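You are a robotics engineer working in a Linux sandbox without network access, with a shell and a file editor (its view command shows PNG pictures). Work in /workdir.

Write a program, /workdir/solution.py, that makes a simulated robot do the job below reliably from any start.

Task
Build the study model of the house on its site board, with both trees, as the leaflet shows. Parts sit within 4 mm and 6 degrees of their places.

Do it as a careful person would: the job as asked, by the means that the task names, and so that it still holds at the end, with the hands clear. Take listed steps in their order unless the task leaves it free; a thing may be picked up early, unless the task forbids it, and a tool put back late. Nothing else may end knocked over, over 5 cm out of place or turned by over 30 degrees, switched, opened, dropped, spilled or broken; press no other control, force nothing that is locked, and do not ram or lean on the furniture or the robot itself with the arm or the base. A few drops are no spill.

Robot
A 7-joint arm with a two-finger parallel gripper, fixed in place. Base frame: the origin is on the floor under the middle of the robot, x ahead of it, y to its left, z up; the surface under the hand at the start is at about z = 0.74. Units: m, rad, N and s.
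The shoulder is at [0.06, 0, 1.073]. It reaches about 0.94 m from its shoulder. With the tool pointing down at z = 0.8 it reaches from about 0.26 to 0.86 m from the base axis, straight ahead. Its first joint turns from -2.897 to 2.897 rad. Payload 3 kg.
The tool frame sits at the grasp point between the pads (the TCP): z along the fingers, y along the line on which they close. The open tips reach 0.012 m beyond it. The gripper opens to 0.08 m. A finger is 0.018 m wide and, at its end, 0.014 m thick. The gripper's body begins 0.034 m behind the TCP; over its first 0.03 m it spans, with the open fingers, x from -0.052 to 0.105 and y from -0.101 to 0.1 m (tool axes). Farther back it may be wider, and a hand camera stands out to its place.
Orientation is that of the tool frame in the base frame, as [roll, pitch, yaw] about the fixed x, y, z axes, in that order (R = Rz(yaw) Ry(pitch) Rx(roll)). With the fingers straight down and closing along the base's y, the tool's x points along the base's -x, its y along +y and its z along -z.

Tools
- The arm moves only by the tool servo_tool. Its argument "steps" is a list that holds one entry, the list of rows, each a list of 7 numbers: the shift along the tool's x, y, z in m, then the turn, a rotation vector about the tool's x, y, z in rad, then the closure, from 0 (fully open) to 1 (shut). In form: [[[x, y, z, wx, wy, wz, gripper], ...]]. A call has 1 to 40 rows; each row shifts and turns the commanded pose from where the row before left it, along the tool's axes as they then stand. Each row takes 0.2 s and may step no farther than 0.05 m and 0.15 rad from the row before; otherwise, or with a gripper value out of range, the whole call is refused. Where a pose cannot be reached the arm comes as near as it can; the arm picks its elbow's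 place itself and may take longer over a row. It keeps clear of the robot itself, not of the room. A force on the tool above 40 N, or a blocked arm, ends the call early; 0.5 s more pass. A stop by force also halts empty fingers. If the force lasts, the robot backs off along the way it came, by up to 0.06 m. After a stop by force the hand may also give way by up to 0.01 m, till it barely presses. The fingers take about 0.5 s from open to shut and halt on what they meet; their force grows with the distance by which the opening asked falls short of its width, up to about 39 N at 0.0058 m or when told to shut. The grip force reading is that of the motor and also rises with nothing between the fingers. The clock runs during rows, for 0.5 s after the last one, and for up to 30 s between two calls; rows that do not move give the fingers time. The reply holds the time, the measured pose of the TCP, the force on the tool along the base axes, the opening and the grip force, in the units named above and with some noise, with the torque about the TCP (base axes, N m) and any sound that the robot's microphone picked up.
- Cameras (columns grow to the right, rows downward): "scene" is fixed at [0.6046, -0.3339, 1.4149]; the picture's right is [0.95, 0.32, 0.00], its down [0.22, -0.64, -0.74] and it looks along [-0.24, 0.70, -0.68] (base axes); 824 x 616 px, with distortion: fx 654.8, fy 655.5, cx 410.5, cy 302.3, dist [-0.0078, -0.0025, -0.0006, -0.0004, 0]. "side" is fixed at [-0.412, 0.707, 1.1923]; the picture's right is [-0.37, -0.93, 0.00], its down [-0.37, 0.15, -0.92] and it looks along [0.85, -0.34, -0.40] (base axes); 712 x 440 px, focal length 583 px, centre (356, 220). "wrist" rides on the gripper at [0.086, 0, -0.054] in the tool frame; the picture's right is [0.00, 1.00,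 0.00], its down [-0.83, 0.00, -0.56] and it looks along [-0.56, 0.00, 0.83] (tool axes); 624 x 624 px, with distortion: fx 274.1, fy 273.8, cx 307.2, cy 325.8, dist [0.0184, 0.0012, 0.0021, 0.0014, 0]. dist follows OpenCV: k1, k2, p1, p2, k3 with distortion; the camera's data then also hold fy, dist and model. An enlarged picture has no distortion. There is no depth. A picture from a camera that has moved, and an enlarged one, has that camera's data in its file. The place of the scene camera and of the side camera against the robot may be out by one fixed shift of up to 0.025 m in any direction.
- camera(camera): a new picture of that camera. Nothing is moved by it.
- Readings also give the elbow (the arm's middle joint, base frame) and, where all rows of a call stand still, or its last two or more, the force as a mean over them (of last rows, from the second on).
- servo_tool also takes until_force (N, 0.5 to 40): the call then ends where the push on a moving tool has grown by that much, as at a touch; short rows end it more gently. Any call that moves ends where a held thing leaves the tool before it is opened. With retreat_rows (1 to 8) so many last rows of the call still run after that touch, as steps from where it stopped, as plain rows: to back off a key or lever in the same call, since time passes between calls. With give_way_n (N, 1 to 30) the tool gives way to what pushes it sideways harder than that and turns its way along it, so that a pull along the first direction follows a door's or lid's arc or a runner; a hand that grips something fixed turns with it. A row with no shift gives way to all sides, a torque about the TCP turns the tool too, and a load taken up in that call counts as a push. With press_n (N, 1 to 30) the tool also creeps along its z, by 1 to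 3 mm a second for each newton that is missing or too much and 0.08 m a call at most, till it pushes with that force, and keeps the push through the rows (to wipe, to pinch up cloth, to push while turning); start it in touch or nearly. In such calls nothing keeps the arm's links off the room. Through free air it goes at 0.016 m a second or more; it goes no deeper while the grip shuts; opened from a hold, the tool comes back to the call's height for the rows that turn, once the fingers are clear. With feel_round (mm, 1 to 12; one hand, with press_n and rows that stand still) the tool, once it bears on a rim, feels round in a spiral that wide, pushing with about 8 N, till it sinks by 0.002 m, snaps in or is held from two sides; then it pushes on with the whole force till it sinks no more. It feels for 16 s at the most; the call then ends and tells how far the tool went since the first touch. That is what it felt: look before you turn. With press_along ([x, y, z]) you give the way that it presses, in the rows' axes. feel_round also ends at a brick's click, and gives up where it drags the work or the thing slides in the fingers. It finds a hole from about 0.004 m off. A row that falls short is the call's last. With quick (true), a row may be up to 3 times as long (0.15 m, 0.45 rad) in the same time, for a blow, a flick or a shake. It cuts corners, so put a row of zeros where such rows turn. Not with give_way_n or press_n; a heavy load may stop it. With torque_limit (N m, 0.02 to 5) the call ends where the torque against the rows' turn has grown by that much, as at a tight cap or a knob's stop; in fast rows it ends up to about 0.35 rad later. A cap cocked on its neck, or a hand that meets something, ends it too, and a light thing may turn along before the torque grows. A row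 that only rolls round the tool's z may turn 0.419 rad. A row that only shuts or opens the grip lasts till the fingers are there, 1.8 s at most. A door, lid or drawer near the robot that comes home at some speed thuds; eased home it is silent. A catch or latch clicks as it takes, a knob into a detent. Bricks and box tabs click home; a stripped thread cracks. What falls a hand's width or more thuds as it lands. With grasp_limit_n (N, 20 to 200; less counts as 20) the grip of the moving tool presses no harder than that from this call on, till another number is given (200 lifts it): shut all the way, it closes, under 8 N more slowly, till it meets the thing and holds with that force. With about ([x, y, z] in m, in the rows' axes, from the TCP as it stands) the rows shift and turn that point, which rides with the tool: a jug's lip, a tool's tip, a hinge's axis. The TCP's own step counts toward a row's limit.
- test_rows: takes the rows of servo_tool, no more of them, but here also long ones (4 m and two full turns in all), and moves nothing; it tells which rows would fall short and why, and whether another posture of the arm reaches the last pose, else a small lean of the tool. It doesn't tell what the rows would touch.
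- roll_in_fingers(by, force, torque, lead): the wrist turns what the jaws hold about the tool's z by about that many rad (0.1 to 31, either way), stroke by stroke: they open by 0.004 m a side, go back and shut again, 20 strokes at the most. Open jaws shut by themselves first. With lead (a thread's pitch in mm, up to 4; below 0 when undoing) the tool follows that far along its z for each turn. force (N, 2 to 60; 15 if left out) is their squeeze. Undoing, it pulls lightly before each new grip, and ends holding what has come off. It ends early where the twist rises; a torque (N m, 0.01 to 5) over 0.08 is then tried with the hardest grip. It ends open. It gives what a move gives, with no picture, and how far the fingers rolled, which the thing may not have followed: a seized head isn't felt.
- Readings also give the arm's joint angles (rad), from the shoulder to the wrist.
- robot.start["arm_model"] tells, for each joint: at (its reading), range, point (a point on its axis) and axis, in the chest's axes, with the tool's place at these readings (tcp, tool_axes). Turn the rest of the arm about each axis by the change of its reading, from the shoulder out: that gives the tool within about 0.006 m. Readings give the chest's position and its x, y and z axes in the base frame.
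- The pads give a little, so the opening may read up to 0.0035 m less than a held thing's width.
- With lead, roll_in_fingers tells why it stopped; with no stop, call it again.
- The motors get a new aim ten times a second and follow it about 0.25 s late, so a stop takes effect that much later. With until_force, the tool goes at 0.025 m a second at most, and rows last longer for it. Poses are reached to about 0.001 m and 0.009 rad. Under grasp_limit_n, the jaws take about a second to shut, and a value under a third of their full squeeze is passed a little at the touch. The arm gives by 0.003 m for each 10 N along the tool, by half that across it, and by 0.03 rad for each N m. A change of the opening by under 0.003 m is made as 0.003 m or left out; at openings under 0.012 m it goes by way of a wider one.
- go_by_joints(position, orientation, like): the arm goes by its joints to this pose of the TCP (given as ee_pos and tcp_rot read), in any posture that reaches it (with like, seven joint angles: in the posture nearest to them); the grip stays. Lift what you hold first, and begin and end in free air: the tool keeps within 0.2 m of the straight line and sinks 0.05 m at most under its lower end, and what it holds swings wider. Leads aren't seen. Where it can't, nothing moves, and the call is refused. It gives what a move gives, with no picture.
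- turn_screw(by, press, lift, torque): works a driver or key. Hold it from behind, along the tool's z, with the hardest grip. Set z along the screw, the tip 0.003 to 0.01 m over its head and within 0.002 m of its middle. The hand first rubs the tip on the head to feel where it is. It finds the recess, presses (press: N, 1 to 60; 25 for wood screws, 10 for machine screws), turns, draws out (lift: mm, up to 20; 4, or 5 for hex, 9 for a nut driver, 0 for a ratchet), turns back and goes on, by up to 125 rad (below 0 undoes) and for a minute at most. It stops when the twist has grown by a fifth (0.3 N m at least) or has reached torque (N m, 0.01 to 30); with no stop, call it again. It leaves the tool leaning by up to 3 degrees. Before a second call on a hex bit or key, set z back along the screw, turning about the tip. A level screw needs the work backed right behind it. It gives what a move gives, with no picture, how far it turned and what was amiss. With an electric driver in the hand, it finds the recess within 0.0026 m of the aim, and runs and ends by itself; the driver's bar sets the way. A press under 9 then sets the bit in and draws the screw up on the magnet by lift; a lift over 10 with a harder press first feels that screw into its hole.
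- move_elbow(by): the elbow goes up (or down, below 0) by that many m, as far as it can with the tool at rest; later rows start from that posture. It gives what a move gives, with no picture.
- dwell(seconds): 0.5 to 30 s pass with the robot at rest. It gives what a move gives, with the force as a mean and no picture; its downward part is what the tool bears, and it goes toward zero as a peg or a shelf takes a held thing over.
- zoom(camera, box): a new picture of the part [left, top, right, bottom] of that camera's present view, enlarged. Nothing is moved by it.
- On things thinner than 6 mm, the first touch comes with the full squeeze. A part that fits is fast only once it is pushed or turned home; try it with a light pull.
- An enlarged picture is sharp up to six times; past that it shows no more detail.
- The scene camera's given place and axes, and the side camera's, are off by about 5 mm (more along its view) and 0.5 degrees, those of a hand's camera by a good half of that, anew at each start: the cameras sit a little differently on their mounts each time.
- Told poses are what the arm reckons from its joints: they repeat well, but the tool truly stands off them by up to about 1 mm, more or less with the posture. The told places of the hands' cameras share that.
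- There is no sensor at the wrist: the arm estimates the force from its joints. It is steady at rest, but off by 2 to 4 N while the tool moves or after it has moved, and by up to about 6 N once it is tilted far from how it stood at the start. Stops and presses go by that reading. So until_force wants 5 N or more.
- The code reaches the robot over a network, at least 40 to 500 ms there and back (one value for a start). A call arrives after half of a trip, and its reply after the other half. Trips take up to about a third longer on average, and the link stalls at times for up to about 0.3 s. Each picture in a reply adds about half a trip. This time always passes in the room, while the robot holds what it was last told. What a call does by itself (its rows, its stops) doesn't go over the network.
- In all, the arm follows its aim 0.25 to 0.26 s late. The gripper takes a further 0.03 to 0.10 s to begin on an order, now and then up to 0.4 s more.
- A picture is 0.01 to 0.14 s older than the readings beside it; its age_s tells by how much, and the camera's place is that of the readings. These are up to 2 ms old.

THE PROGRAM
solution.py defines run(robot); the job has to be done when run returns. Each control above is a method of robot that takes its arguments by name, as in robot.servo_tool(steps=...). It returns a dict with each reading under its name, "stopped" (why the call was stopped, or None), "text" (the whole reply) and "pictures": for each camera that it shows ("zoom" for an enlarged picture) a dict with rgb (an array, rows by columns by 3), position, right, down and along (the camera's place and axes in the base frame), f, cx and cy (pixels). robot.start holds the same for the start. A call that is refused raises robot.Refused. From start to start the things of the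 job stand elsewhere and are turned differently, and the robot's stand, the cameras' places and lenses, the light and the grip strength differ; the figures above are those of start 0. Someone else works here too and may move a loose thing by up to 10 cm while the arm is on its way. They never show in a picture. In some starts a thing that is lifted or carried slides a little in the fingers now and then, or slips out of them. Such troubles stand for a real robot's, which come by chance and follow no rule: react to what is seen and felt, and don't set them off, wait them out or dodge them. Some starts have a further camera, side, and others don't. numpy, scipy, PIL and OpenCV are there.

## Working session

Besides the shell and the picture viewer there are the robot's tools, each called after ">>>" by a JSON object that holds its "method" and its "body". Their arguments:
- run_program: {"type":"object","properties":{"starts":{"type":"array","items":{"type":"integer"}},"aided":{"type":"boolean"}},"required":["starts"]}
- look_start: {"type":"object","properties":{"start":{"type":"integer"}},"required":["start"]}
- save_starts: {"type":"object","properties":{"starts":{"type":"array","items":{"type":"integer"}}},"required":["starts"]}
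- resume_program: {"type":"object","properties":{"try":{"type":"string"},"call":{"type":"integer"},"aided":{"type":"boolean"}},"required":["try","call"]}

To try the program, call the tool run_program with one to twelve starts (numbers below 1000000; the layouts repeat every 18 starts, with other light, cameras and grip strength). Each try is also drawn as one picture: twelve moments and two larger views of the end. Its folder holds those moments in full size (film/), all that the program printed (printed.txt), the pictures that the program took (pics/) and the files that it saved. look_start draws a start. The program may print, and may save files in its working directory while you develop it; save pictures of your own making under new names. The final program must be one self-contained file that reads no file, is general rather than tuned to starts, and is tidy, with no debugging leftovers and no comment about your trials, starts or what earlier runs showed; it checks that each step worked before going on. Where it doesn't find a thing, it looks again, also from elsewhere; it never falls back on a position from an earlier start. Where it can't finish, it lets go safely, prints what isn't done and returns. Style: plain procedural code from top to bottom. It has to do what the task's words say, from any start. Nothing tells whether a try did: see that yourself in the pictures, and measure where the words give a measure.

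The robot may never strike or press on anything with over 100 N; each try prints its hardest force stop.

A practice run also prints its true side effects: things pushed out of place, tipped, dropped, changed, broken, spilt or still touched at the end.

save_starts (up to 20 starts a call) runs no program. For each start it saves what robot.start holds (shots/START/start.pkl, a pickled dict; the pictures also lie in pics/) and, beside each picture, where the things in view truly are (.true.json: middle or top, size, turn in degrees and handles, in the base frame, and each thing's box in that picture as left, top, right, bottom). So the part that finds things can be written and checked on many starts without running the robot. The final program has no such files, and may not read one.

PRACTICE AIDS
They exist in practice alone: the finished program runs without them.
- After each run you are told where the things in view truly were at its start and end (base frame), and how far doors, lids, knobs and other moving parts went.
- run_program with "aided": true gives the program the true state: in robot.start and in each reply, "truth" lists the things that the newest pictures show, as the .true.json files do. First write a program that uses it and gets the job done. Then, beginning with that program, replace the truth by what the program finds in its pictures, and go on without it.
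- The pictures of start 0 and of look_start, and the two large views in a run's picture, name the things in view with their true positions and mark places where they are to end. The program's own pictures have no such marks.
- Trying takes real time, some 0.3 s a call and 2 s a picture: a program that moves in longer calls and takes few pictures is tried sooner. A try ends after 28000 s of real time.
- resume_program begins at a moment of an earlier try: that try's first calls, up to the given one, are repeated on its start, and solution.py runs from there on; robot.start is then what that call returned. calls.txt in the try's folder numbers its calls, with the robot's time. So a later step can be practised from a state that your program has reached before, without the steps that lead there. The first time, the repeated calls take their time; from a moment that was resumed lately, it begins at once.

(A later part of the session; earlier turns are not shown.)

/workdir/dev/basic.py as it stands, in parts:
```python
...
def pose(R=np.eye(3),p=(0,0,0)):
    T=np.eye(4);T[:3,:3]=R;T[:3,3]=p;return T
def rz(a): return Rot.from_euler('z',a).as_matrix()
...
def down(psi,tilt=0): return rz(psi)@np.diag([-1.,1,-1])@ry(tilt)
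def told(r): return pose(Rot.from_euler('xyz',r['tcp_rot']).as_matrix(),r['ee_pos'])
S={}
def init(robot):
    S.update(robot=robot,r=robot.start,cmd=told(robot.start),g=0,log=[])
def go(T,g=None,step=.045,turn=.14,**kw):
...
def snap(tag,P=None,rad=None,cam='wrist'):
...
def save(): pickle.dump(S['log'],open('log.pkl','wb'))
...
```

```bash
cd /workdir && cat dev/geo.py dev/basic.py && cat solution.py && cat mont.py
```

```text
import sys,pickle;sys.path[:0]=['/workdir']
from mont import mont
for f in ('a_math','b_shape','d_fit'): exec(open(f'/workdir/src/{f}.py').read())
np.set_printoptions(precision=2,suppress=True,linewidth=200)
COLOURS=dict.fromkeys('board rack pine beam red blue white grey dark leaf table'.split())
SPEC={
'board':dict(colours=['board'],boxes=[(0,0,280,190,0,18)],cuts=[(-100,42,12.6,48.6,6,18),(-36,60,80.6,12.6,6,18),(42,13.5,48.6,12.6,6,18),(-45,26,12.6,12.6,6,18),(56,56,12.6,12.6,6,18),(26,-72,12.6,12.6,6,18),(58,-72,12.6,12.6,6,18),(-21,-40,66.6,26.6,6,18)],holes=[(113,30,5.1,6,18),(-110,-60,5.1,6,18)],paint=[(106.5,-45,43,70,18.1)],bevel=1,step=3),
'long':dict(colours=['grey'],boxes=[(0,0,180,56,0,12)],cuts=[(-65,0,12.6,48.6,4,12),(45,0,12.6,48.6,4,12)],holes=[(-25,-16,3.3,-.01,12),(76,14,3.3,-.01,12)],bevel=.8),
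'terr':dict(colours=['grey'],boxes=[(0,0,56,98,0,12)],holes=[(-16,-36,3.3,-.01,12),(16,-36,3.3,-.01,12)],bevel=.8),
'beam':dict(colours=['beam'],boxes=[(0,0,144,10,0,16)],cuts=[(-55,0,12.6,10.01,-.01,4),(55,0,12.6,10.01,-.01,4)],bevel=.6),
'stair':dict(colours=['pine'],boxes=[(-29+8*k+(k==7),0,8+2*(k==7),26,0,17+8.5*k-.5*(k==7)) for k in range(8)],bevel=.6),
'red':dict(colours=['red'],boxes=[(0,0,48,12,0,64)],bevel=.8),
'blue':dict(colours=['blue'],boxes=[(0,0,48,12,0,64)],bevel=.8),
'window':dict(colours=['white'],boxes=[(0,0,80,12,0,64)],cuts=[(-18,0,20,12.01,28,50),(18,0,20,12.01,28,50)],bevel=.8),
'notched':dict(colours=['white'],boxes=[(0,0,48,12,0,52)],cuts=[(0,0,16,12.01,18,36),(-15,0,10.6,12.01,46,52.01),(15,0,10.6,12.01,46,52.01)],bevel=.8),
'column':dict(colours=['pine'],boxes=[(0,0,12,12,0,64)],rods=[(0,0,3,64,73)],bevel=.8),
'roof':dict(colours=['dark','blue'],boxes=[(0,0,156,56,11.5,19.5),(0,0,50,22,19.5,33.5)],bevel=1),
'crack':dict(colours=['rack'],boxes=[(0,0,110,160,0,16)],cuts=[(x,y,12.6,12.6,6,16) for x in(-25,25) for y in (-60,-5)],holes=[(-33,58,5.1,6,16),(33,58,5.1,6,16)],bevel=1,step=3),
'wrack':dict(colours=['rack'],boxes=[(0,0,170,190,0,16)],cuts=[(0,70,80.6,12.6,6,16)]+[(x,y,48.6,12.6,6,16) for x in(-42,42) for y in (0,-70)],bevel=1,step=3),
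'tree':dict(colours=['pine','leaf'],rods=[(0,0,5,-.01,50)],balls=[(62,18)],bevel=1),
}
SHAPES={k:make_shape(**v) for k,v in SPEC.items()}
def mkview(p,mount,sig=[.0006]*3+[.0015]*3):
    C=pose(Rotation.from_matrix(np.c_[p['right'],p['down'],p['along']]).as_matrix(),p['position'])
    M=pose(turn(y=-.5975)[:3,:3]@turn(z=PI/2)[:3,:3],[.0857,0,-.0553])
    if mount.get('T') is None: mount.update(link(M,[.004]*3+[.008]*3))
    return dict(chain=[link(C@inv(M),sig),mount],f=p['f'],centre=np.array([p['cx'],p['cy']])-OFF,size=p['rgb'].shape[:2],image=p['rgb'].astype('f4')/255,grain=.004,cast=None,robot=[])
OFF=0.5
def draw(view,things):
    im=(view['image'][...,::-1]*255).astype('u1').copy()
    for t in things:
        l=outline(view,t,things)
        for q,c in zip(l['pixels'],l['vague']): cv2.circle(im,tuple((q*16).round().astype(int)),14,(255,0,0) if c else (0,0,255),-1,cv2.LINE_AA,4)
    return im
def shapefit(kind,pairs,things,reach=1.5):
    spec=SPEC[kind];keys=[(k,i,j) for k in('boxes','cuts','holes','rods','balls','paint') for i,b in enumerate(spec.get(k,())) for j in range(len(b))]+[('bevel',0,0)]
    def changed(d):
        s={k:([list(b) for b in v] if k in('boxes','cuts','holes','rods','balls','paint') else v) for k,v in spec.items()}
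        for (k,i,j),x in zip(keys,d):
            if k=='bevel': s[k]+=x
            else: s[k][i][j]+=x
        return s
    base=SHAPES[kind];lines=[(v,t,outline(v,t,things)) for v,t in pairs]
    lines=[(v,t,find_edges(v,l,reach*MM)) for v,t,l in lines if len(l['local'])]
    cols=[]
    for n in range(len(keys)):
        SHAPES[kind]=make_shape(**changed(np.eye(len(keys))[n]*1e-6));c=[]
        for v,t,l in lines:
            m=outline(v,t,things)
            c.append(((m['pixels']-l['pixels'])*l['normal']).sum(1)/1e-6/(l['scale']*MM) if len(m['local'])==len(l['local']) else 0*l['scale'])
        cols.append(np.concatenate(c))
    SHAPES[kind]=base
    J=np.array(cols).T;O=np.vstack([l['offsets']/(l['scale'][:,None]*MM) for _,_,l in lines]);Q=np.vstack([l['quality']*(l['vague']==0)[:,None] for _,_,l in lines])
    d=np.zeros(len(keys))
    for w in (1,.7,.5,.3,.2,.15,.1,.1):
        R=O-(J@d)[:,None];W=Q/(1+(R/w/reach*1.5)**2)**2;k=(np.arange(len(R)),W.argmax(1));W=W[k]/.1**2
        H=J.T@(J*W[:,None])+np.eye(len(d));d=np.linalg.solve(H,J.T@(W*O[k]))
    sd=np.sqrt(np.diag(inv(H)));s=changed(d);print(kind,'med res %.3f'%np.median(abs(R[k][W>0])),'bevel %.2f'%s['bevel'])
    for k in('boxes','cuts','holes','rods','balls','paint'):
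        for i,b in enumerate(s.get(k,())): print('   ',k,' '.join('%7.2f%s'%(x,'?' if sd[keys.index((k,i,j))]>.15 else ' ') for j,x in enumerate(b)))
if __name__=='__main__':
    L=pickle.load(open('dev/geo0.pkl','rb'))[1::2];mount={}
    V=[mkview(l[2],mount) for l in L]
    def th(kind,x,y,z,yaw): return dict(kind=kind,chain=[link(shift(x,y,z)@turn(z=np.radians(yaw)),[.003,.003,0,0,0,.03])])
    B=th('board',.411,.438,.74,139)
    fit(V[:4],[B],[mount,B['chain'][0]],[B],[8,5,3,2]);print('mount',to_six(inv(mount['prior'])@mount['T'])*1000)
    things=[B,th('long',.584,.115,.74,140),th('terr',.111,.489,.74,142),th('beam',.297,.222,.74,-50),th('beam',.292,.325,.74,112),th('stair',.455,.181,.74,23),th('red',.159,.715,.746,-54),th('blue',.151,.606,.746,-54),th('window',.241,.721,.746,-54),th('notched',.208,.646,.746,-54),th('notched',.102,.674,.746,-54),th('roof',.533,.042,.74,-45),th('crack',.620,.331,.74,-47),th('wrack',.184,.681,.74,-54)]+[th('column',x,y,.746,-47) for x,y in((.559,.31),(.593,.274),(.599,.348),(.633,.312))]
    fit(V,things,[t['chain'][0] for t in things],things,[5,3])
    fit(V,things,[mount]+[t['chain'][0] for t in things]+[v['chain'][0] for v in V],things,[2,1.5,1,1])
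    print('mount',to_six(inv(mount['prior'])@mount['T'])*1000)
    if len(sys.argv)<2:
      for v,l in zip(V,L): h=v['chain'][0];print(l[0],(h['T'][:3,3]-h['prior'][:3,3])*1000,rotvec(h['T']@inv(h['prior']))*1000)
    for t in things[6:]: print(t['kind'],to_six(where(t))[[0,1,5]]*[1000,1000,57.3],to_six(inv(where(things[12 if t['kind']=='column' else 13]))@where(t))[[0,1,5]]*[1000,1000,57.3])
    for k in sys.argv[1:] or SPEC:
        if k!='tree': shapefit(k,[(v,t) for v in V for t in things if t['kind']==k],things)
    cv2.imwrite('/tmp/a.png',mont([draw(V[i],things) for i in (1,5,7,13,19,20)],3,624))
import numpy as np, time, pickle
from scipy.spatial.transform import Rotation as Rot
def pose(R=np.eye(3),p=(0,0,0)):
    T=np.eye(4);T[:3,:3]=R;T[:3,3]=p;return T
def rz(a): return Rot.from_euler('z',a).as_matrix()
def ry(a): return Rot.from_euler('y',a).as_matrix()
def rx(a): return Rot.from_euler('x',a).as_matrix()
def down(psi,tilt=0): return rz(psi)@np.diag([-1.,1,-1])@ry(tilt)
def told(r): return pose(Rot.from_euler('xyz',r['tcp_rot']).as_matrix(),r['ee_pos'])
S={}
def init(robot):
    S.update(robot=robot,r=robot.start,cmd=told(robot.start),g=0,log=[])
def go(T,g=None,step=.045,turn=.14,**kw):
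    if g is not None: S['g']=g
    A=S['cmd'];w=Rot.from_matrix(A[:3,:3].T@T[:3,:3]).as_rotvec();d=T[:3,3]-A[:3,3]
    n=max(1,int(np.ceil(max(np.linalg.norm(d)/step,np.linalg.norm(w)/turn))))
    rows=[];R=A[:3,:3]
    for i in range(n):
        rows.append([*map(float,R.T@d/n),*map(float,w/n),S['g']]);R=R@Rot.from_rotvec(w/n).as_matrix()
    for i in range(0,n,40):
        r=S['robot'].servo_tool(steps=[rows[i:i+40]],**kw)
    S['r']=r;S['cmd']=T.copy()
    if r['stopped']: print('STOP',r['text']);S['cmd']=told(r)
    return r
def err(T):
    M=told(S['r']);return np.r_[M[:3,3]-T[:3,3],Rot.from_matrix(M[:3,:3]@T[:3,:3].T).as_rotvec()]*1000
CAM=pose(np.array([[0,1,0],[-.8285,0,-.56],[-.56,0,.8285]]).T,[.086,0,-.054])
def snap(tag,P=None,rad=None,cam='wrist'):
    rb=S['robot']
    if P is None: p=rb.camera(camera=cam)['pictures'][cam]
    else:
        c=rb.start['pictures'][cam]
        C=told(S['r'])@CAM if cam=='wrist' else pose(np.c_[c['right'],c['down'],c['along']],c['position'])
        q=C[:3,:3].T@(np.array(P)-C[:3,3]);u=c['f']*q[0]/q[2]+c['cx'];v=c['f']*q[1]/q[2]+c['cy'];h=c['f']*rad/q[2]
        H,W=c['rgb'].shape[:2]
        p=rb.zoom(camera=cam,box=[int(max(0,u-h)),int(max(0,v-h)),int(min(W,u+h)),int(min(H,v+h))])['pictures']['zoom']
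    S['log'].append((tag,cam,p,{k:v for k,v in S['r'].items() if k!='pictures'}))
def save(): pickle.dump(S['log'],open('log.pkl','wb'))
np.set_printoptions(precision=1,suppress=True,linewidth=200)
import numpy as np, time, pickle
from scipy.spatial.transform import Rotation as Rot
def pose(R=np.eye(3),p=(0,0,0)):
    T=np.eye(4);T[:3,:3]=R;T[:3,3]=p;return T
def rz(a): return Rot.from_euler('z',a).as_matrix()
def ry(a): return Rot.from_euler('y',a).as_matrix()
def rx(a): return Rot.from_euler('x',a).as_matrix()
def down(psi,tilt=0): return rz(psi)@np.diag([-1.,1,-1])@ry(tilt)
def told(r): return pose(Rot.from_euler('xyz',r['tcp_rot']).as_matrix(),r['ee_pos'])
S={}
def init(robot):
    S.update(robot=robot,r=robot.start,cmd=told(robot.start),g=0,log=[])
def go(T,g=None,step=.045,turn=.14,**kw):
    if g is not None: S['g']=g
    A=S['cmd'];w=Rot.from_matrix(A[:3,:3].T@T[:3,:3]).as_rotvec();d=T[:3,3]-A[:3,3]
    n=max(1,int(np.ceil(max(np.linalg.norm(d)/step,np.linalg.norm(w)/turn))))
    rows=[];R=A[:3,:3]
    for i in range(n):
        rows.append([*map(float,R.T@d/n),*map(float,w/n),S['g']]);R=R@Rot.from_rotvec(w/n).as_matrix()
    for i in range(0,n,40):
        r=S['robot'].servo_tool(steps=[rows[i:i+40]],**kw)
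    S['r']=r;S['cmd']=T.copy()
    if r['stopped']: print('STOP',r['text']);S['cmd']=told(r)
    return r
def err(T):
    M=told(S['r']);return np.r_[M[:3,3]-T[:3,3],Rot.from_matrix(M[:3,:3]@T[:3,:3].T).as_rotvec()]*1000
CAM=pose(np.array([[0,1,0],[-.8285,0,-.56],[-.56,0,.8285]]).T,[.086,0,-.054])
def snap(tag,P=None,rad=None,cam='wrist'):
    rb=S['robot']
    if P is None: p=rb.camera(camera=cam)['pictures'][cam]
    else:
        c=rb.start['pictures'][cam]
        C=told(S['r'])@CAM if cam=='wrist' else pose(np.c_[c['right'],c['down'],c['along']],c['position'])
        q=C[:3,:3].T@(np.array(P)-C[:3,3]);u=c['f']*q[0]/q[2]+c['cx'];v=c['f']*q[1]/q[2]+c['cy'];h=c['f']*rad/q[2]
        H,W=c['rgb'].shape[:2]
        p=rb.zoom(camera=cam,box=[int(max(0,u-h)),int(max(0,v-h)),int(min(W,u+h)),int(min(H,v+h))])['pictures']['zoom']
    S['log'].append((tag,cam,p,{k:v for k,v in S['r'].items() if k!='pictures'}))
def save(): pickle.dump(S['log'],open('log.pkl','wb'))
np.set_printoptions(precision=1,suppress=True,linewidth=200)
def fix(T):
    go(T);S['cmd']=told(S['r']);go(T)
def grip(w): 
    S['g']=1-w/.08;S['r']=r=S['robot'].servo_tool(steps=[[[0,0,0,0,0,0,S['g']]]]);print('grip',w,r['opening'],r['gripper_force'],r['contact_force'])
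def run(robot):
    init(robot)
    for c in('scene','side'): snap('board',[.411,.438,.75],.16,c)
    for psi in (90,10):
        fix(pose(down(np.radians(psi)),[.69,.26,.87]));snap('tree',[.69,.26,.78],.07)
    snap('tree',[.69,.26,.78],.07,'scene')
    for name,P,psi,w in (('roof',[.5325,.0422,.774],-45.55,.045),('column',[.593,.2737,.803],43.7,.03),('red',[.1599,.7146,.798],125.5,.035)):
        R=down(np.radians(psi));G=pose(R,P);U=pose(R,[P[0],P[1],.87])
        fix(U);grip(w);fix(G);snap(name+'0',P,.06);grip(0);snap(name+'1',P,.06);go(U);print(S['r']['text']);snap(name+'2',U[:3,3]-[0,0,.02],.05)
        for a in ((-25,65) if name!='column' else (20,)):
            H=pose(down(np.radians(a)),[.3,.38,1.15]);go(H);print(S['r']['opening']);snap(name+'3',H[:3,3]-[0,0,.02],.06,'side')
            if name=='roof': snap('hand',H[:3,3]+[0,0,.07],.12,'side')
        go(U);fix(U);G[2,3]+=.012;fix(G);snap(name+'4',G[:3,3]-[0,0,.03],.05);G[2,3]-=.014;go(G,step=.002,until_force=6);print(S['r']['text']);grip(w);go(U)
    save()
import sys,cv2,numpy as np
def mont(ims,cols,w=None):
    ims=[cv2.imread(i) if isinstance(i,str) else i for i in ims]
    if w: ims=[cv2.resize(i,(w,int(i.shape[0]*w/i.shape[1])),interpolation=cv2.INTER_AREA if w<i.shape[1] else cv2.INTER_CUBIC) for i in ims]
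    H=max(i.shape[0] for i in ims);W=max(i.shape[1] for i in ims)
    rows=(len(ims)+cols-1)//cols
    o=np.zeros((rows*H,cols*W,3),np.uint8)
    for k,i in enumerate(ims): o[k//cols*H:k//cols*H+i.shape[0],k%cols*W:k%cols*W+i.shape[1]]=i
    return o
if __name__=='__main__':
    cv2.imwrite(sys.argv[1],mont(sys.argv[4:],int(sys.argv[2]),int(sys.argv[3])))
```

View /workdir/start0/pics/000_scene.png

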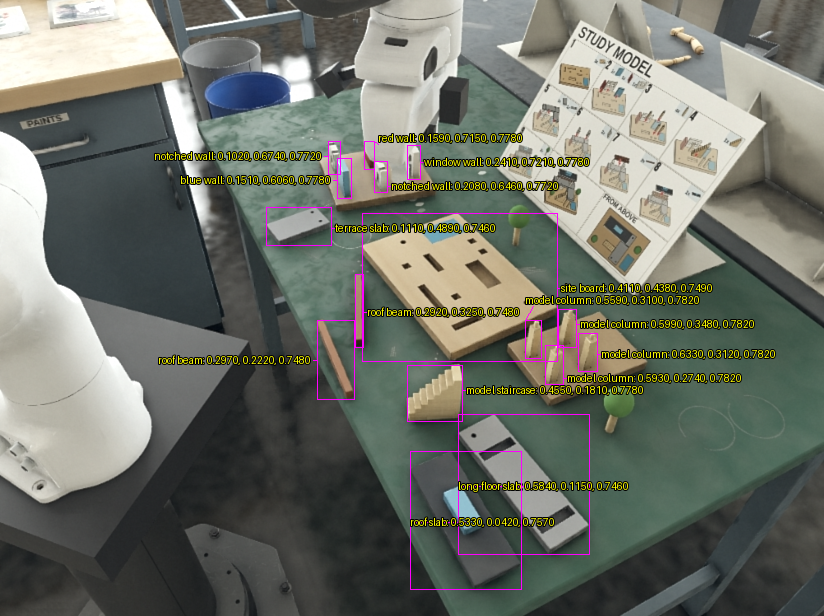

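```bash
cd /workdir && ls shots/1 shots/1/pics pics runs/003_start0 runs/003_start0/pics | head -60; python3 mont.py /tmp/a.png 3 660 $(for i in 1 2 3 4 5 6 7 8 9; do echo shots/$i/pics/000_scene.png; done); python3 mont.py /tmp/b.png 3 660 $(for i in 10 11 12 13 14 15 16 17 0; do echo shots/$i/pics/000_scene.png; done); cat t5.py t6.py
```

```text
pics:

runs/003_start0:
calls.txt
film
film.png
pics
printed.txt
solution.py

runs/003_start0/pics:
000_scene.json
000_scene.png
000_side.json
000_side.png
000_wrist.json
000_wrist.png
001_zoom.json
001_zoom.png
002_zoom.json
002_zoom.png
003_zoom.json
003_zoom.png
004_zoom.json
004_zoom.png
005_zoom.json
005_zoom.png
006_zoom.json
006_zoom.png
007_zoom.json
007_zoom.png
008_zoom.json
008_zoom.png
009_zoom.json
009_zoom.png
010_zoom.json
010_zoom.png
012_zoom.json
012_zoom.png
013_zoom.json
013_zoom.png
014_zoom.json
014_zoom.png
015_zoom.json
015_zoom.png
016_zoom.json
016_zoom.png
017_zoom.json
017_zoom.png
018_zoom.json
018_zoom.png

shots/1:
pics
start.pkl

shots/1/pics:
000_scene.json
000_scene.png
000_scene.true.json
import sys,glob,json;sys.path[:0]=['dev']
from geo import *
L=pickle.load(open('dev/geo1.pkl','rb'));mount={}
SPEC['roof']=dict(colours=['dark','blue'],boxes=[(0,0,95,18.8,0,11),(0,0,156,56,11,20),(0,0,50,22,20,33.5)],bevel=.8)
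SPEC['tree']=dict(colours=['pine','leaf'],rods=[(0,0,5,-.01,50)],balls=[(62,18)],bevel=.8)
for k in SPEC: SHAPES[k]=make_shape(**SPEC[k])
cams={}
def mv(l):
    if l[1]=='wrist': return mkview(l[2],mount)
    v=mkview(l[2],{});C=where(v);v['chain']=[cams.setdefault(l[1],link(C,[.02]*3+[.01]*3))];return v
V=[mv(l) for l in L];mount['T']=mount['T']@from_six(np.array([0.97,0.46,-3.3,1.07,-4.34,1.61])/1000)
B=dict(kind='board',chain=[link(shift(.411,.438,.74)@turn(z=np.radians(138.7)))])
for i in(0,1): fit([V[i]],[B],V[i]['chain'],[B],[30,20,12,8,5,3,2,2]);c=V[i]['chain'][0];print(to_six(inv(c['prior'])@c['T'])*1000)
from scipy.optimize import least_squares
cs=[]
for i in(2,3,4):
    im=V[i]['image'];m=(im[...,1]>1.5*im[...,2])&(im[...,1]>1.25*im[...,0])&(im[...,1]>.15);cs.append(np.median(np.argwhere(m),0)[::-1])
x=least_squares(lambda x:np.concatenate([project(V[i+2],x)[0]-cs[i] for i in range(3)]),[.69,.26,.8]).x;print(x)
T=dict(kind='tree',chain=[link(shift(x[0],x[1],.74),[.003,.003,0,0,0,0])])
fit(V[2:4],[T],T['chain'],[T],[5,3,2]);shapefit('tree',[(v,T) for v in V[2:4]],[T],4)
out=[draw(V[4],[T])]
prs=[]
for i in(8,10):
    R=dict(kind='roof',chain=[link(told_(L[i][3]) if 0 else pose(Rotation.from_euler('xyz',L[i][3]['tcp_rot']).as_matrix(),L[i][3]['ee_pos'])@turn(y=PI)@shift(z=-.038),[.004]*3+[.05]*3)])
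    fit(V[i:i+2],[R],R['chain'],[R],[8,5,3,2,1.5]);prs+=[(V[i],R),(V[i+1],R)];out.append(draw(V[i],[R]))
shapefit('roof',prs,[],1.5)
SHAPES['hand']=make_shape(['white'],boxes=[(0,0,64,202,-110,-34),(-26,0,52,40,-100,-34),(70,0,90,40,-130,-34),(0,0,110,110,-270,-110),(0,47,18,14,-8,12),(0,-47,18,14,-8,12)],step=4)
for s in (0,11,5,9,3,10):
    st=pickle.load(open(f'shots/{s}/start.pkl','rb'));v=mkview(st['pictures']['scene'],{})
    H=dict(kind='hand',chain=[link(pose(Rotation.from_euler('xyz',st['tcp_rot']).as_matrix(),st['ee_pos']))])
    u=project(v,np.array(st['ee_pos'])+[0,0,.05])[0].astype(int);x0=max(0,u[0]-110);y0=max(0,u[1]-80)
    v['image']=cv2.resize(v['image'][y0:y0+160,x0:x0+220],None,fx=3,fy=3);v['f']*=3;v['centre']=(v['centre']-[x0,y0])*3+1;v['size']=(480,660)
    out.append(draw(v,[H]))
cv2.imwrite('/tmp/a.png',mont(out,3,600))
import sys,glob,json;sys.path[:0]=['dev']
from geo import *
from scipy.optimize import least_squares
st=pickle.load(open('shots/0/start.pkl','rb'))
def fixed(p,d):
    v=mkview(p,{});v['chain']=[link(where(v)@from_six(np.array(d)/1000))];return v
vs=fixed(st['pictures']['scene'],[-2.83,-17.31,-12.05,-9.49,-2.,-2.09]);vd=fixed(st['pictures']['side'],[-4.58,-9.4,-10.62,2.24,-3.78,-1.72])
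def cor(x):
    return apply(shift(x[0],x[1],.74+x[6])@turn(z=x[2])@turn(x=x[3]),[[-x[4]/2,0,0],[x[4]/2,0,0],[x[4]/2,x[5],0],[-x[4]/2,x[5],0]])
def res(x):
    c=cor(x);return np.r_[(project(vs,c)[0]-[[497,165],[635,293],[765,120],[579,20]]).ravel(),(project(vd,c[[0,2]])[0]-[[83,314],[187,78]]).ravel()]
r=least_squares(res,[.55,.58,-.8,1,.4,.3,0]);np.set_printoptions(precision=4);print(r.x,r.fun)
p=json.load(open('runs/003_start0/pics/001_zoom.json'));p['rgb']=cv2.imread('runs/003_start0/pics/001_zoom.png')[...,::-1]
vz=fixed(p,[-2.83,-17.31,-12.05,-9.49,-2.,-2.09]);x=r.x
SPEC['leaflet']=dict(colours=['white'],boxes=[(0,x[5]*500,x[4]*1000,x[5]*1000,-3,0)],bevel=0,step=6);SHAPES['leaflet']=make_shape(**SPEC['leaflet'])
T=dict(kind='leaflet',chain=[link(shift(x[0],x[1],.74+x[6])@turn(z=x[2]),[.003,.003,.003,.02,0,.02]),link(turn(x=x[3]))])
fit([vz,vd],[T],T['chain'][:1],[T],[8,5,3]);shapefit('leaflet',[(vz,T),(vd,T)],[T],4);print(where(T),np.degrees(np.arccos(where(T)[2,2])))
np.set_printoptions(precision=2)
K={'site board':'board','window wall':'window','red wall':'red','blue wall':'blue','model column':'column','model staircase':'stair','long floor slab':'long','terrace slab':'terr','notched wall':'notched','roof beam':'beam','roof slab':'roof'}
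data=[]
for s in range(18):
    st=pickle.load(open(f'shots/{s}/start.pkl','rb'));th={}
    for c in st['pictures']:
        for t in json.load(open(f'shots/{s}/pics/000_{c}.true.json'))['things']: th[(t['name'],tuple(t['centre']))]=t
    things=[dict(kind=K[t['name']],chain=[link(shift(*t['centre'][:2],t['foot_top_z'][0])@turn(z=np.radians(t['yaw'])))]) for t in th.values()]
    w=[t for t in things if t['kind']=='window'][0];things.append(dict(kind='wrack',chain=[link(where(w)@shift(0,-.07,-.006))]))
    for c,p in st['pictures'].items():
        v=mkview(p,{});v['chain']=[link(where(v),[.02]*3+[.01]*3)]
        if c!='wrist': fit([v],things,v['chain'],things,[30,20,12,8,5,3])
        else: v['size']=(395,624)
        D={}
        for t in things:
            sk=SHAPES[t['kind']]['skin'];P=apply(where(t),sk[:,:3]);eye=where(v)[:3,3];u=project(v,P)[0]
            ok=((unit(eye-P)*(sk[:,3:6]@where(t)[:3,:3].T)).sum(1)>.3)&in_picture(v,u)&~hidden(eye,P,solids_for(v,t,things))
            if ok.sum()<10: continue
            rgb=sample(v['image'],u[ok][None])[0]
            for k in np.unique(sk[ok,6]): D.setdefault(list(COLOURS)[int(k)],[]).append(rgb[sk[ok,6]==k])
        data.append((s,c,{k:np.vstack(x) for k,x in D.items()}))
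pickle.dump(data,open('/tmp/col.pkl','wb'))
def ch(x): l=np.log(x+.03);return np.c_[l[:,0]-l[:,1],l[:,2]-l[:,1],l.mean(1)]
for s,c,D in data:
    if 'board' in D and c!='side': print(s,c,np.median(ch(D['board']),0),end='; ')
print()
for k in COLOURS:
  for cam in('wrist','scene'):
    X=[np.median(ch(D[k]),0)-np.median(ch(D['board']),0) for s,c,D in data if k in D and 'board' in D and c==cam]
    if X: print(k,cam,len(X),np.median(X,0),np.min(X,0),np.max(X,0))
```

View /tmp/a.png

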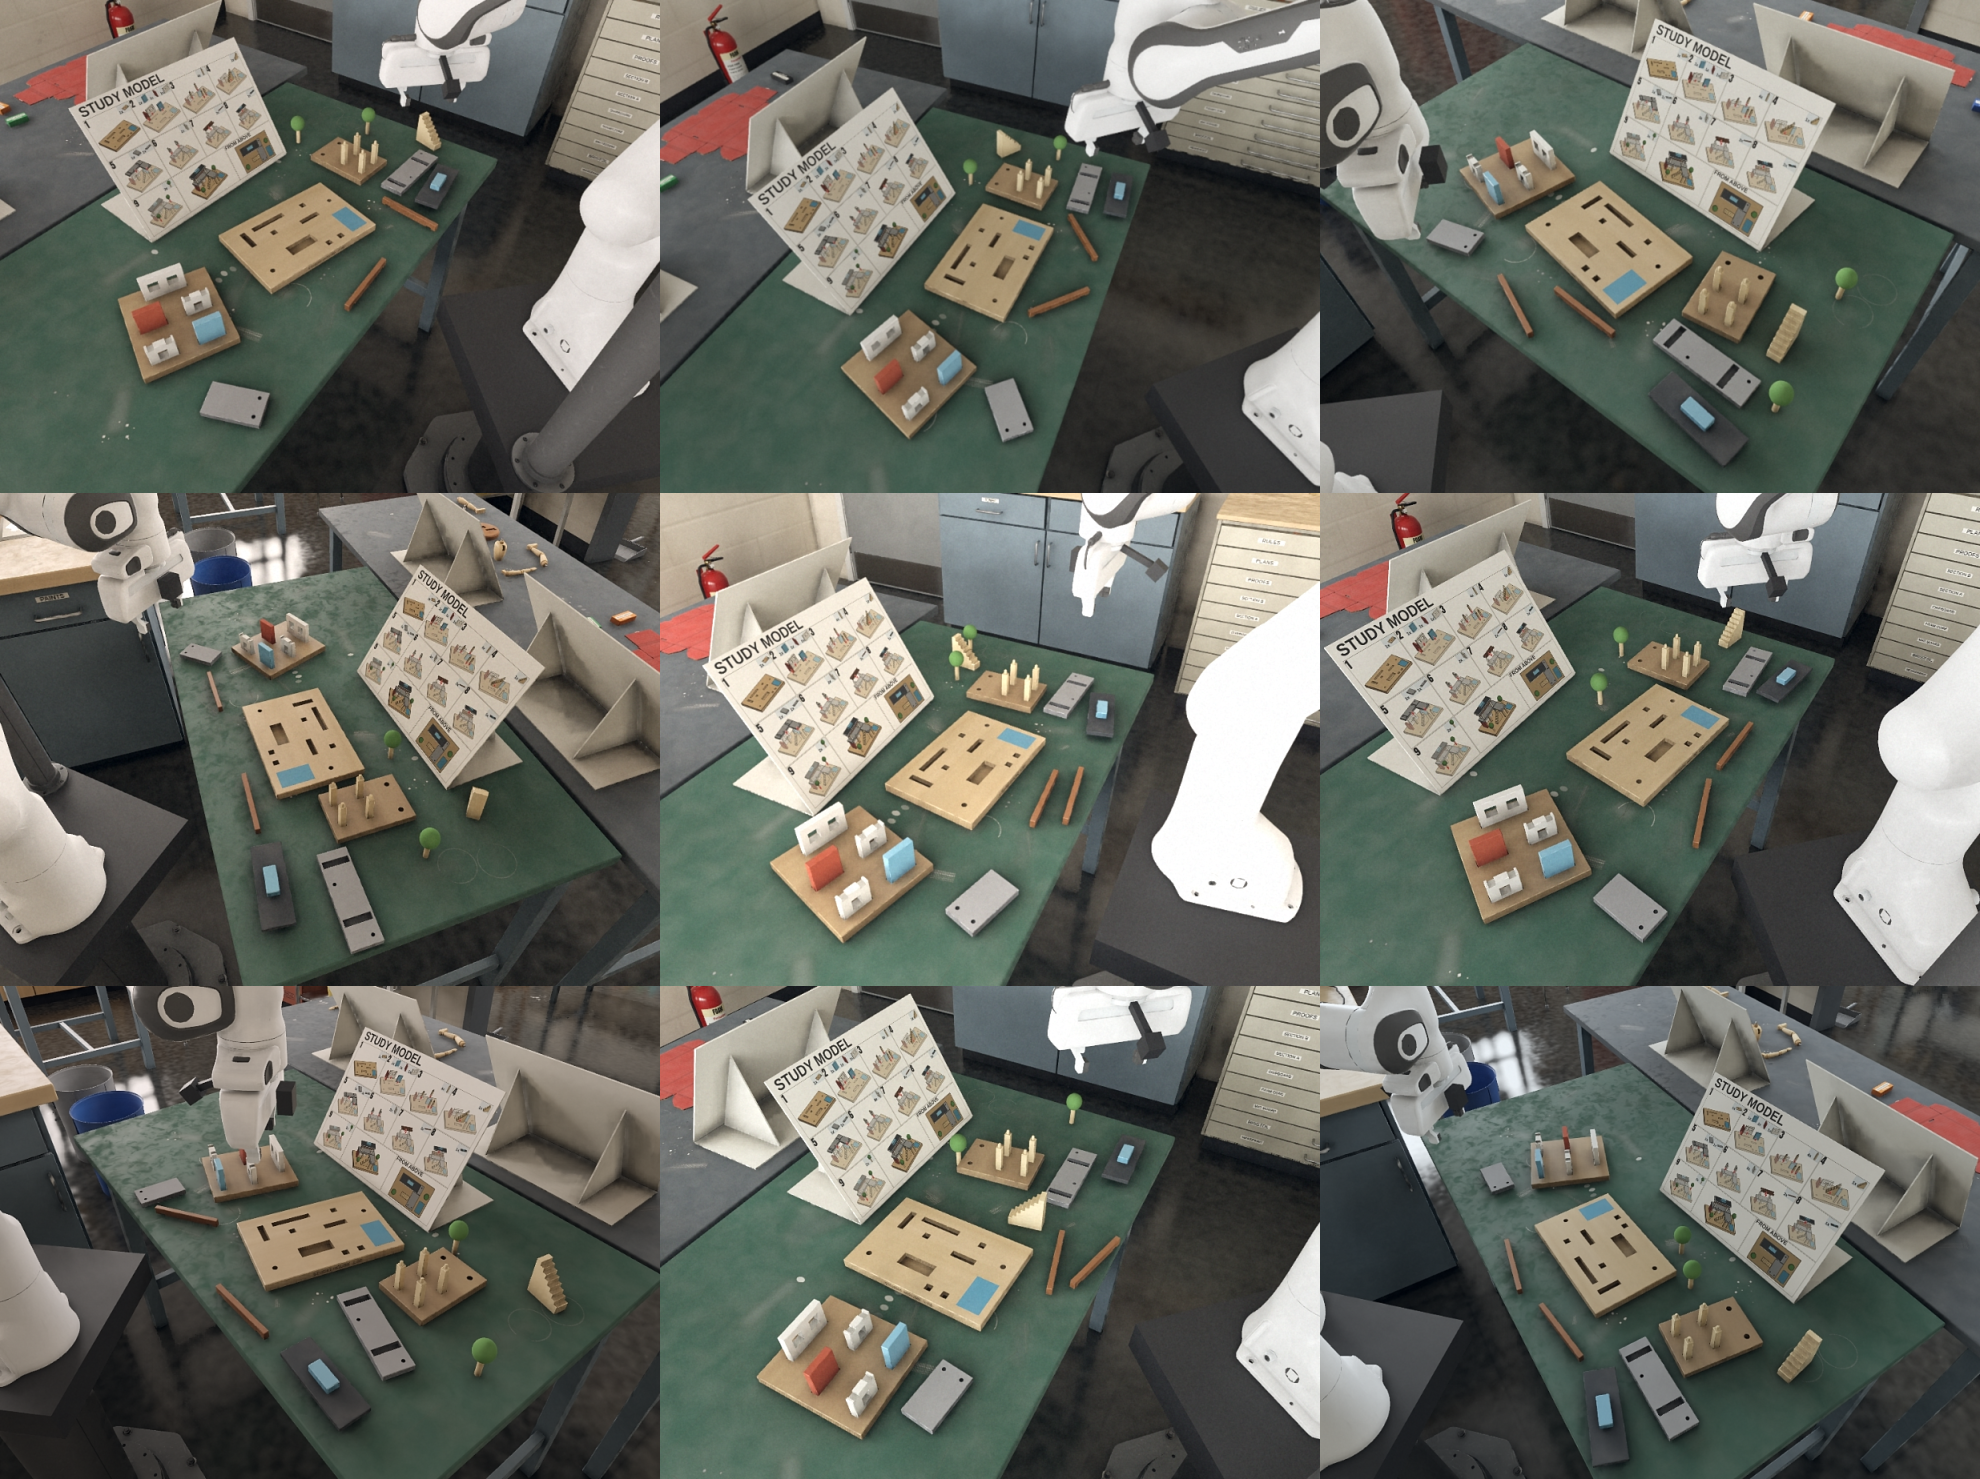

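View /tmp/b.png

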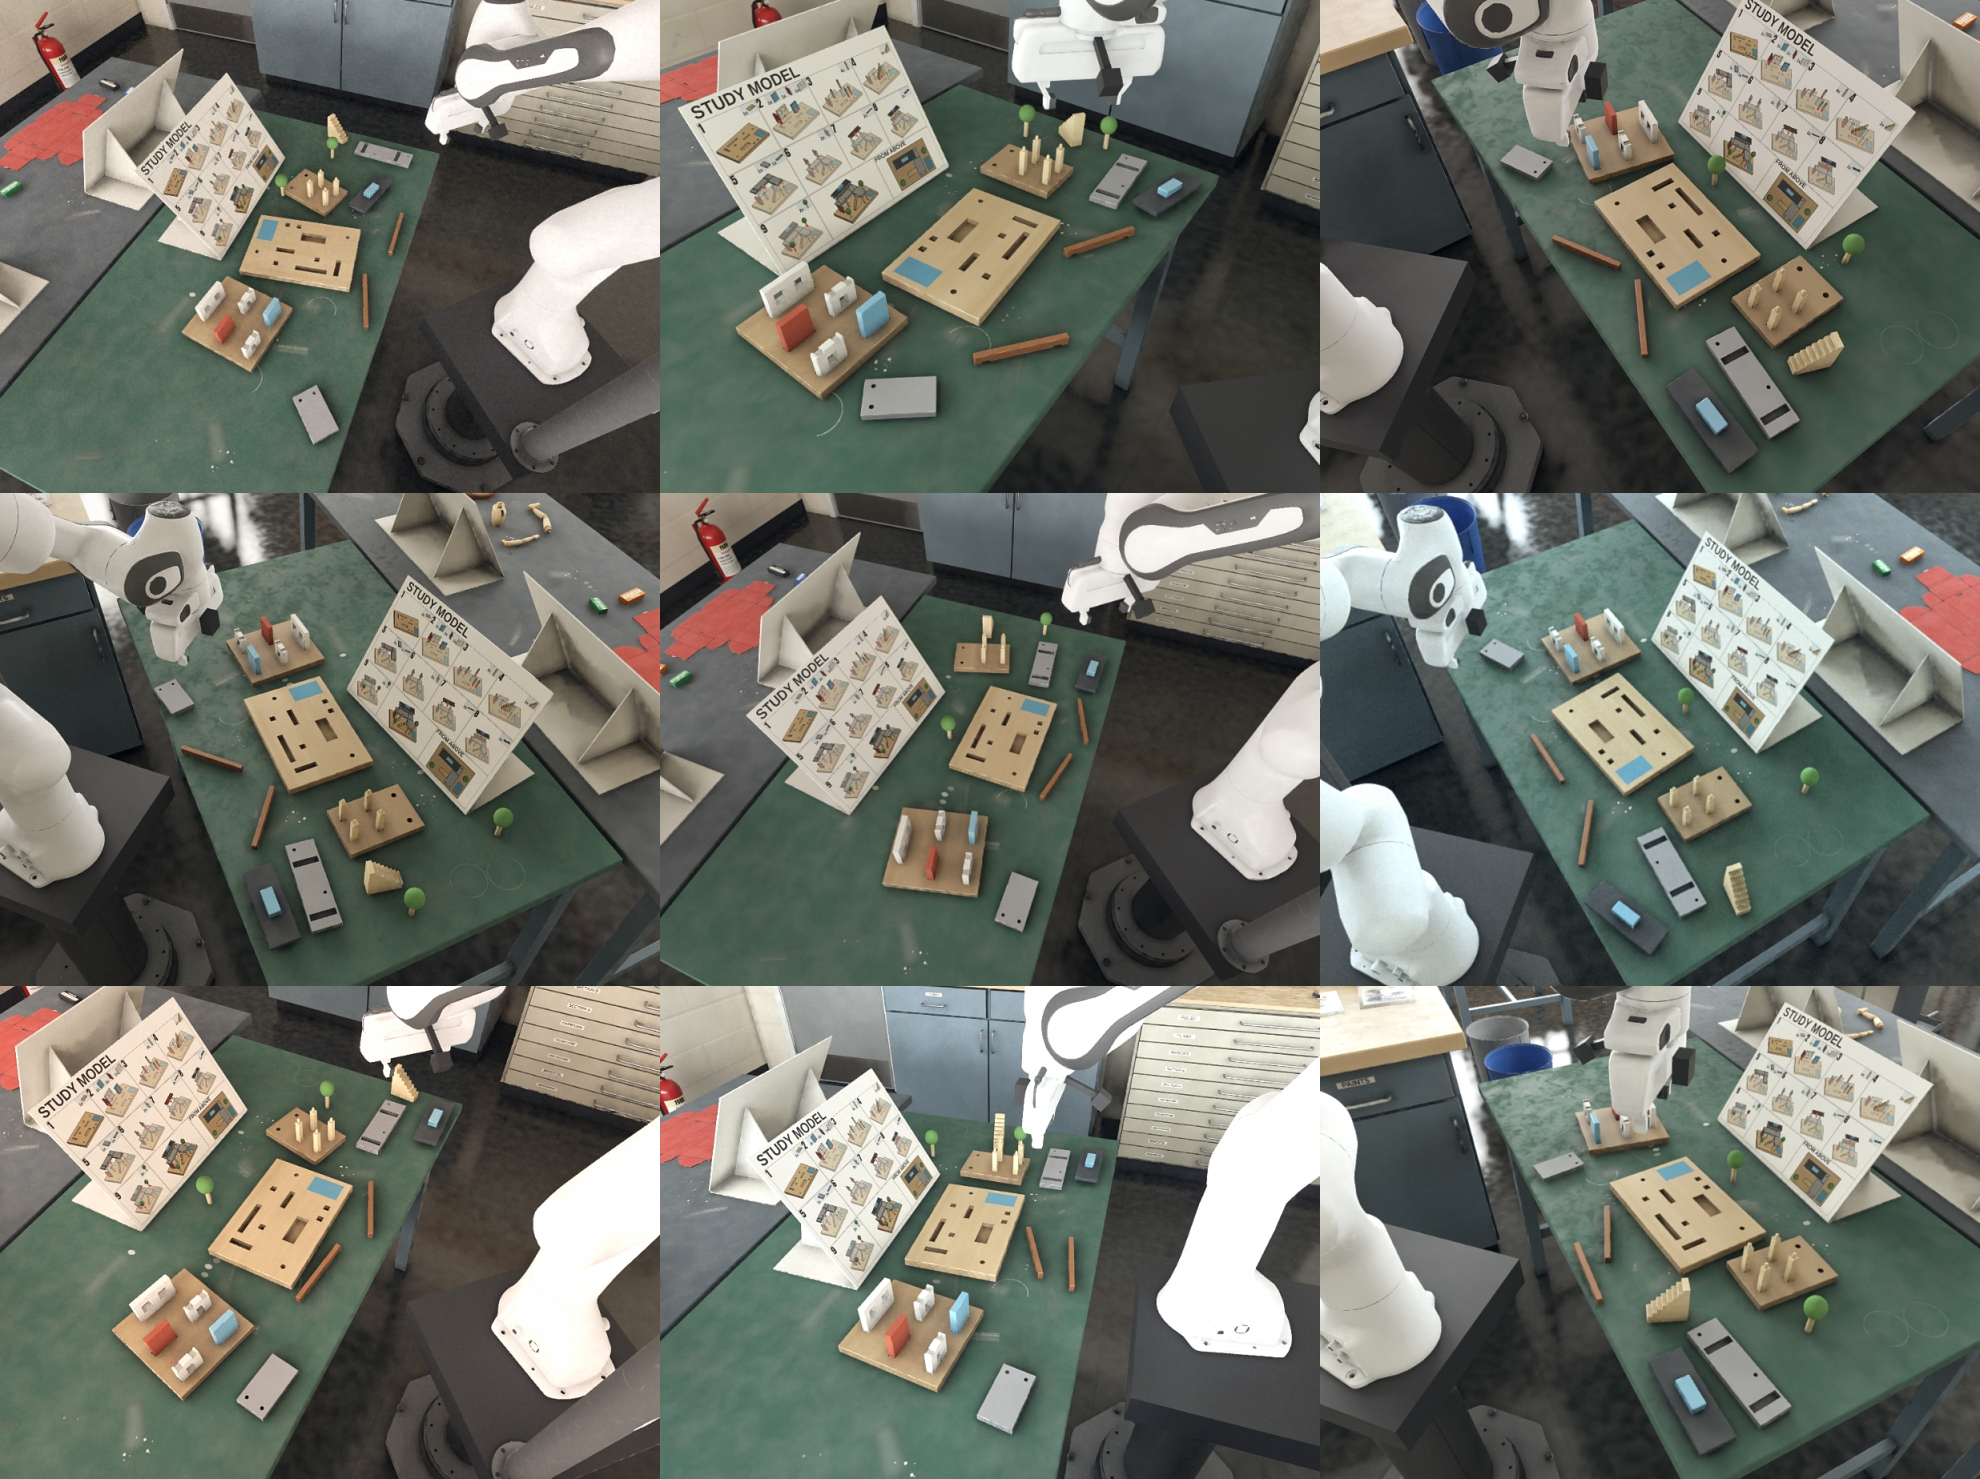

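```bash
cd /workdir && cat dev/basic.py > solution.py && cat >> solution.py <<'EOF'
def fix(T):
    go(T);S['cmd']=told(S['r']);go(T)
def grip(w): 
    S['g']=1-w/.08;S['r']=r=S['robot'].servo_tool(steps=[[[0,0,0,0,0,0,S['g']]]]);print('grip',w,r['opening'],r['gripper_force'],r['contact_force'])
def run(robot):
    init(robot)
    B=pose(rz(np.radians(138.7)),[.411,.438,.74])
    R=down(np.radians(125.5));P=[.1599,.7146,.798];G=pose(R,P);U=pose(R,[P[0],P[1],.89])
    fix(U);grip(.035);fix(G);grip(0);go(U)
    def at(dx,dy,z): return B@pose(down(np.radians(-90)),[-.1+dx/1000,.042+dy/1000,.052+z/1000])
    def rel(): return (np.linalg.inv(B)@told(S['r']))[:3,3]*1000-[-100,42,52]
    fix(at(0,0,90));fix(at(0,0,22))
    snap('h',at(0,0,-20)[:3,3],.06)
    for dx in (-3,-2.2,-1.5,-1,-.5,0,.5,1,1.5,2.2,3):
        go(at(dx+4,0,23));go(at(dx,0,22));a=rel();f0=np.array(S['r']['contact_force'])
        r=go(at(dx,0,15.5),step=.002);print(dx,a,rel(),np.array(r['contact_force'])-f0,r['wrist_torque'])
        go(at(dx,0,22))
    go(at(2.5,1.5,22));go(at(2.5,1.5,18.5))
    r=S['r']=robot.servo_tool(steps=[[[0,0,0,0,0,0,1]]*3],press_n=8,feel_round=4);print(r['text'][:600],rel())
    snap('h',at(0,0,-20)[:3,3],.06)
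    S['cmd']=told(r);grip(.03);go(at(0,0,90));save()
EOF
```

```text
(no output)
```

>>> {"method": "run_program", "body": {"starts": [0], "aided": true}}

```text
start 0: the program ran to its end; ended at 86 s after 62 calls; force stops 0; side effects: none; picture: runs/010_start0/film.png
truly, at the start (base frame, m): site board middle [0.411, 0.438, 0.749], turned 139.0 degrees; window wall middle [0.241, 0.721, 0.778], turned -54.0 degrees; red wall middle [0.159, 0.715, 0.778], turned -54.0 degrees; blue wall middle [0.151, 0.606, 0.778], turned -54.0 degrees; model column middle [0.559, 0.31, 0.782], turned -47.0 degrees; model column middle [0.593, 0.274, 0.782], turned -47.0 degrees; model column middle [0.599, 0.348, 0.782], turned -47.0 degrees; model column middle [0.633, 0.312, 0.782], turned -47.0 degrees; model staircase middle [0.455, 0.181, 0.778], turned 23.0 degrees; long floor slab middle [0.584, 0.115, 0.746], turned 140.0 degrees; terrace slab middle [0.111, 0.489, 0.746], turned 142.0 degrees; notched wall middle [0.208, 0.646, 0.772], turned -54.0 degrees; notched wall middle [0.102, 0.674, 0.772], turned -54.0 degrees; roof beam middle [0.297, 0.222, 0.748], turned -50.0 degrees; roof beam middle [0.292, 0.325, 0.748], turned 112.0 degrees; roof slab middle [0.533, 0.042, 0.757], turned -45.0 degrees
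truly, at the end (base frame, m): site board middle [0.411, 0.438, 0.749], turned 138.0 degrees; window wall middle [0.241, 0.721, 0.778], turned -54.0 degrees; red wall middle [0.458, 0.339, 0.78], turned -131.0 degrees; blue wall middle [0.151, 0.606, 0.778], turned -54.0 degrees; model column middle [0.559, 0.31, 0.782], turned -47.0 degrees; model column middle [0.593, 0.274, 0.782], turned -47.0 degrees; model column middle [0.599, 0.348, 0.782], turned -47.0 degrees; model column middle [0.633, 0.312, 0.782], turned -47.0 degrees; model staircase middle [0.455, 0.181, 0.778], turned 23.0 degrees; long floor slab middle [0.584, 0.115, 0.746], turned 140.0 degrees; terrace slab middle [0.111, 0.489, 0.746], turned 142.0 degrees; notched wall middle [0.208, 0.646, 0.772], turned -54.0 degrees; notched wall middle [0.102, 0.674, 0.772], turned -54.0 degrees; roof beam middle [0.297, 0.222, 0.748], turned -50.0 degrees; roof beam middle [0.292, 0.325, 0.748], turned 112.0 degrees; roof slab middle [0.533, 0.042, 0.757], turned -45.0 degrees
grip 0.035 0.0353 0.0 [-0.3, 0.2, -0.1]
grip 0 0.012 38.8 [1.4, -0.3, -0.8]
-3 [-2.4  1.  21. ] [-2.5  0.4 18.3] [-2.6 -2.3  8.1] [-0.2, 0.05, 0.0]
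-2.2 [-2.   0.9 21.3] [-1.7  0.7 18.2] [ 0.2 -0.4  6.6] [-0.5, -0.02, 0.08]
-1.5 [-1.   0.7 21.4] [-0.8  1.1 14.7] [ 0.9 -0.2  0.9] [0.12, 0.02, 0.07]
-1 [-1.1  0.7 21.2] [-0.8  0.8 15.6] [-0.1 -0.6  0.7] [-0.09, -0.13, 0.06]
-0.5 [ 0.   0.9 21.9] [-0.1  0.9 15.1] [-0.1  0.4 -0.1] [-0.31, -0.15, 0.04]
0 [ 0.6  0.7 21.6] [ 0.3  1.1 15.6] [ 0.  -0.3  0.2] [-0.21, 0.02, 0.14]
0.5 [ 1.   0.9 22. ] [ 1.4  0.9 18. ] [-1.4 -1.3  5.4] [-0.11, -0.03, -0.08]
1 [ 1.2  0.7 22. ] [ 1.6  0.9 18.1] [-2.8 -1.2  7.2] [-0.03, 0.21, -0.05]
1.5 [ 2.   0.8 22.1] [ 1.9  0.8 18. ] [-2.2 -1.4  5.2] [-0.05, -0.02, 0.12]
2.2 [ 2.5  0.9 22.3] [ 2.8  0.8 18. ] [-0.3  0.3  5.5] [-0.37, -0.05, 0.08]
3 [ 3.8  0.7 22.5] [ 3.2  0.6 18. ] [-1.7 -1.9  8.8] [-0.2, 0.23, 0.15]
time_s: 82.8
ee_pos: [0.4581, 0.3386, 0.7996]
tcp_rot: [-3.14, 0.005, -2.292]
contact_force: [1.2, 3.4, 1.1]
mean force: [-1.48, 2.28, 7.24]
wrist_torque: [-0.23, 0.03, 0.21]
opening: 0.012
gripper_force: 38.6
joint angles: [0.644, 0.428, 0.054, 2.309, -0.059, 0.401, -0.101]
elbow: [0.2221, 0.1269, 1.3261]
joints allow a turn about the tool's z of: [2.967, -4.189]
the tool went since the first touch: [0.0032, -0.0025, -0.0101]
chest position: [0.0001, 0.0001, 1.0729]
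chest axes: [[1.0, 0.0, 0.0], [0.0, 1.0, 0.0], [0.0, 0.0, 1.0]]
stopped in row 3: it sank and bears again, or is held from two s [-1.   1.6  7.6]
grip 0.03 0.03 0.1 [0.9, 2.6, 1.1]
```

```bash
cd /workdir && python3 - <<'EOF'
s=open('solution.py').read()
i=s.index("    for dx in (-3,-2.2")
s=s[:i]+'''    for dx,dy in ((-.5,0),(-1.5,0),(0,0),(-.5,-1),(-.5,-2),(-.5,1),(-.5,2),(-.5,0)):
        go(at(dx+4,dy,23));go(at(dx,dy,22));f0=np.array(S['r']['contact_force']);print(dx,dy,rel())
        for z in (16,13,10,8,6,4,2):
            r=go(at(dx,dy,z),step=.002);f=rz(-2.42)@(np.array(r['contact_force'])-f0);print('    ',z,rel(),f)
            if f[2]>4 and z>12: break
        snap('h',at(0,0,-20)[:3,3],.06)
        if len(S['log'])==9: break
        go(at(dx,dy,22),step=.004)
    grip(.03);go(at(0,0,90));save()
'''
open('solution.py','w').write(s)
EOF
```

```text
(no output)
```

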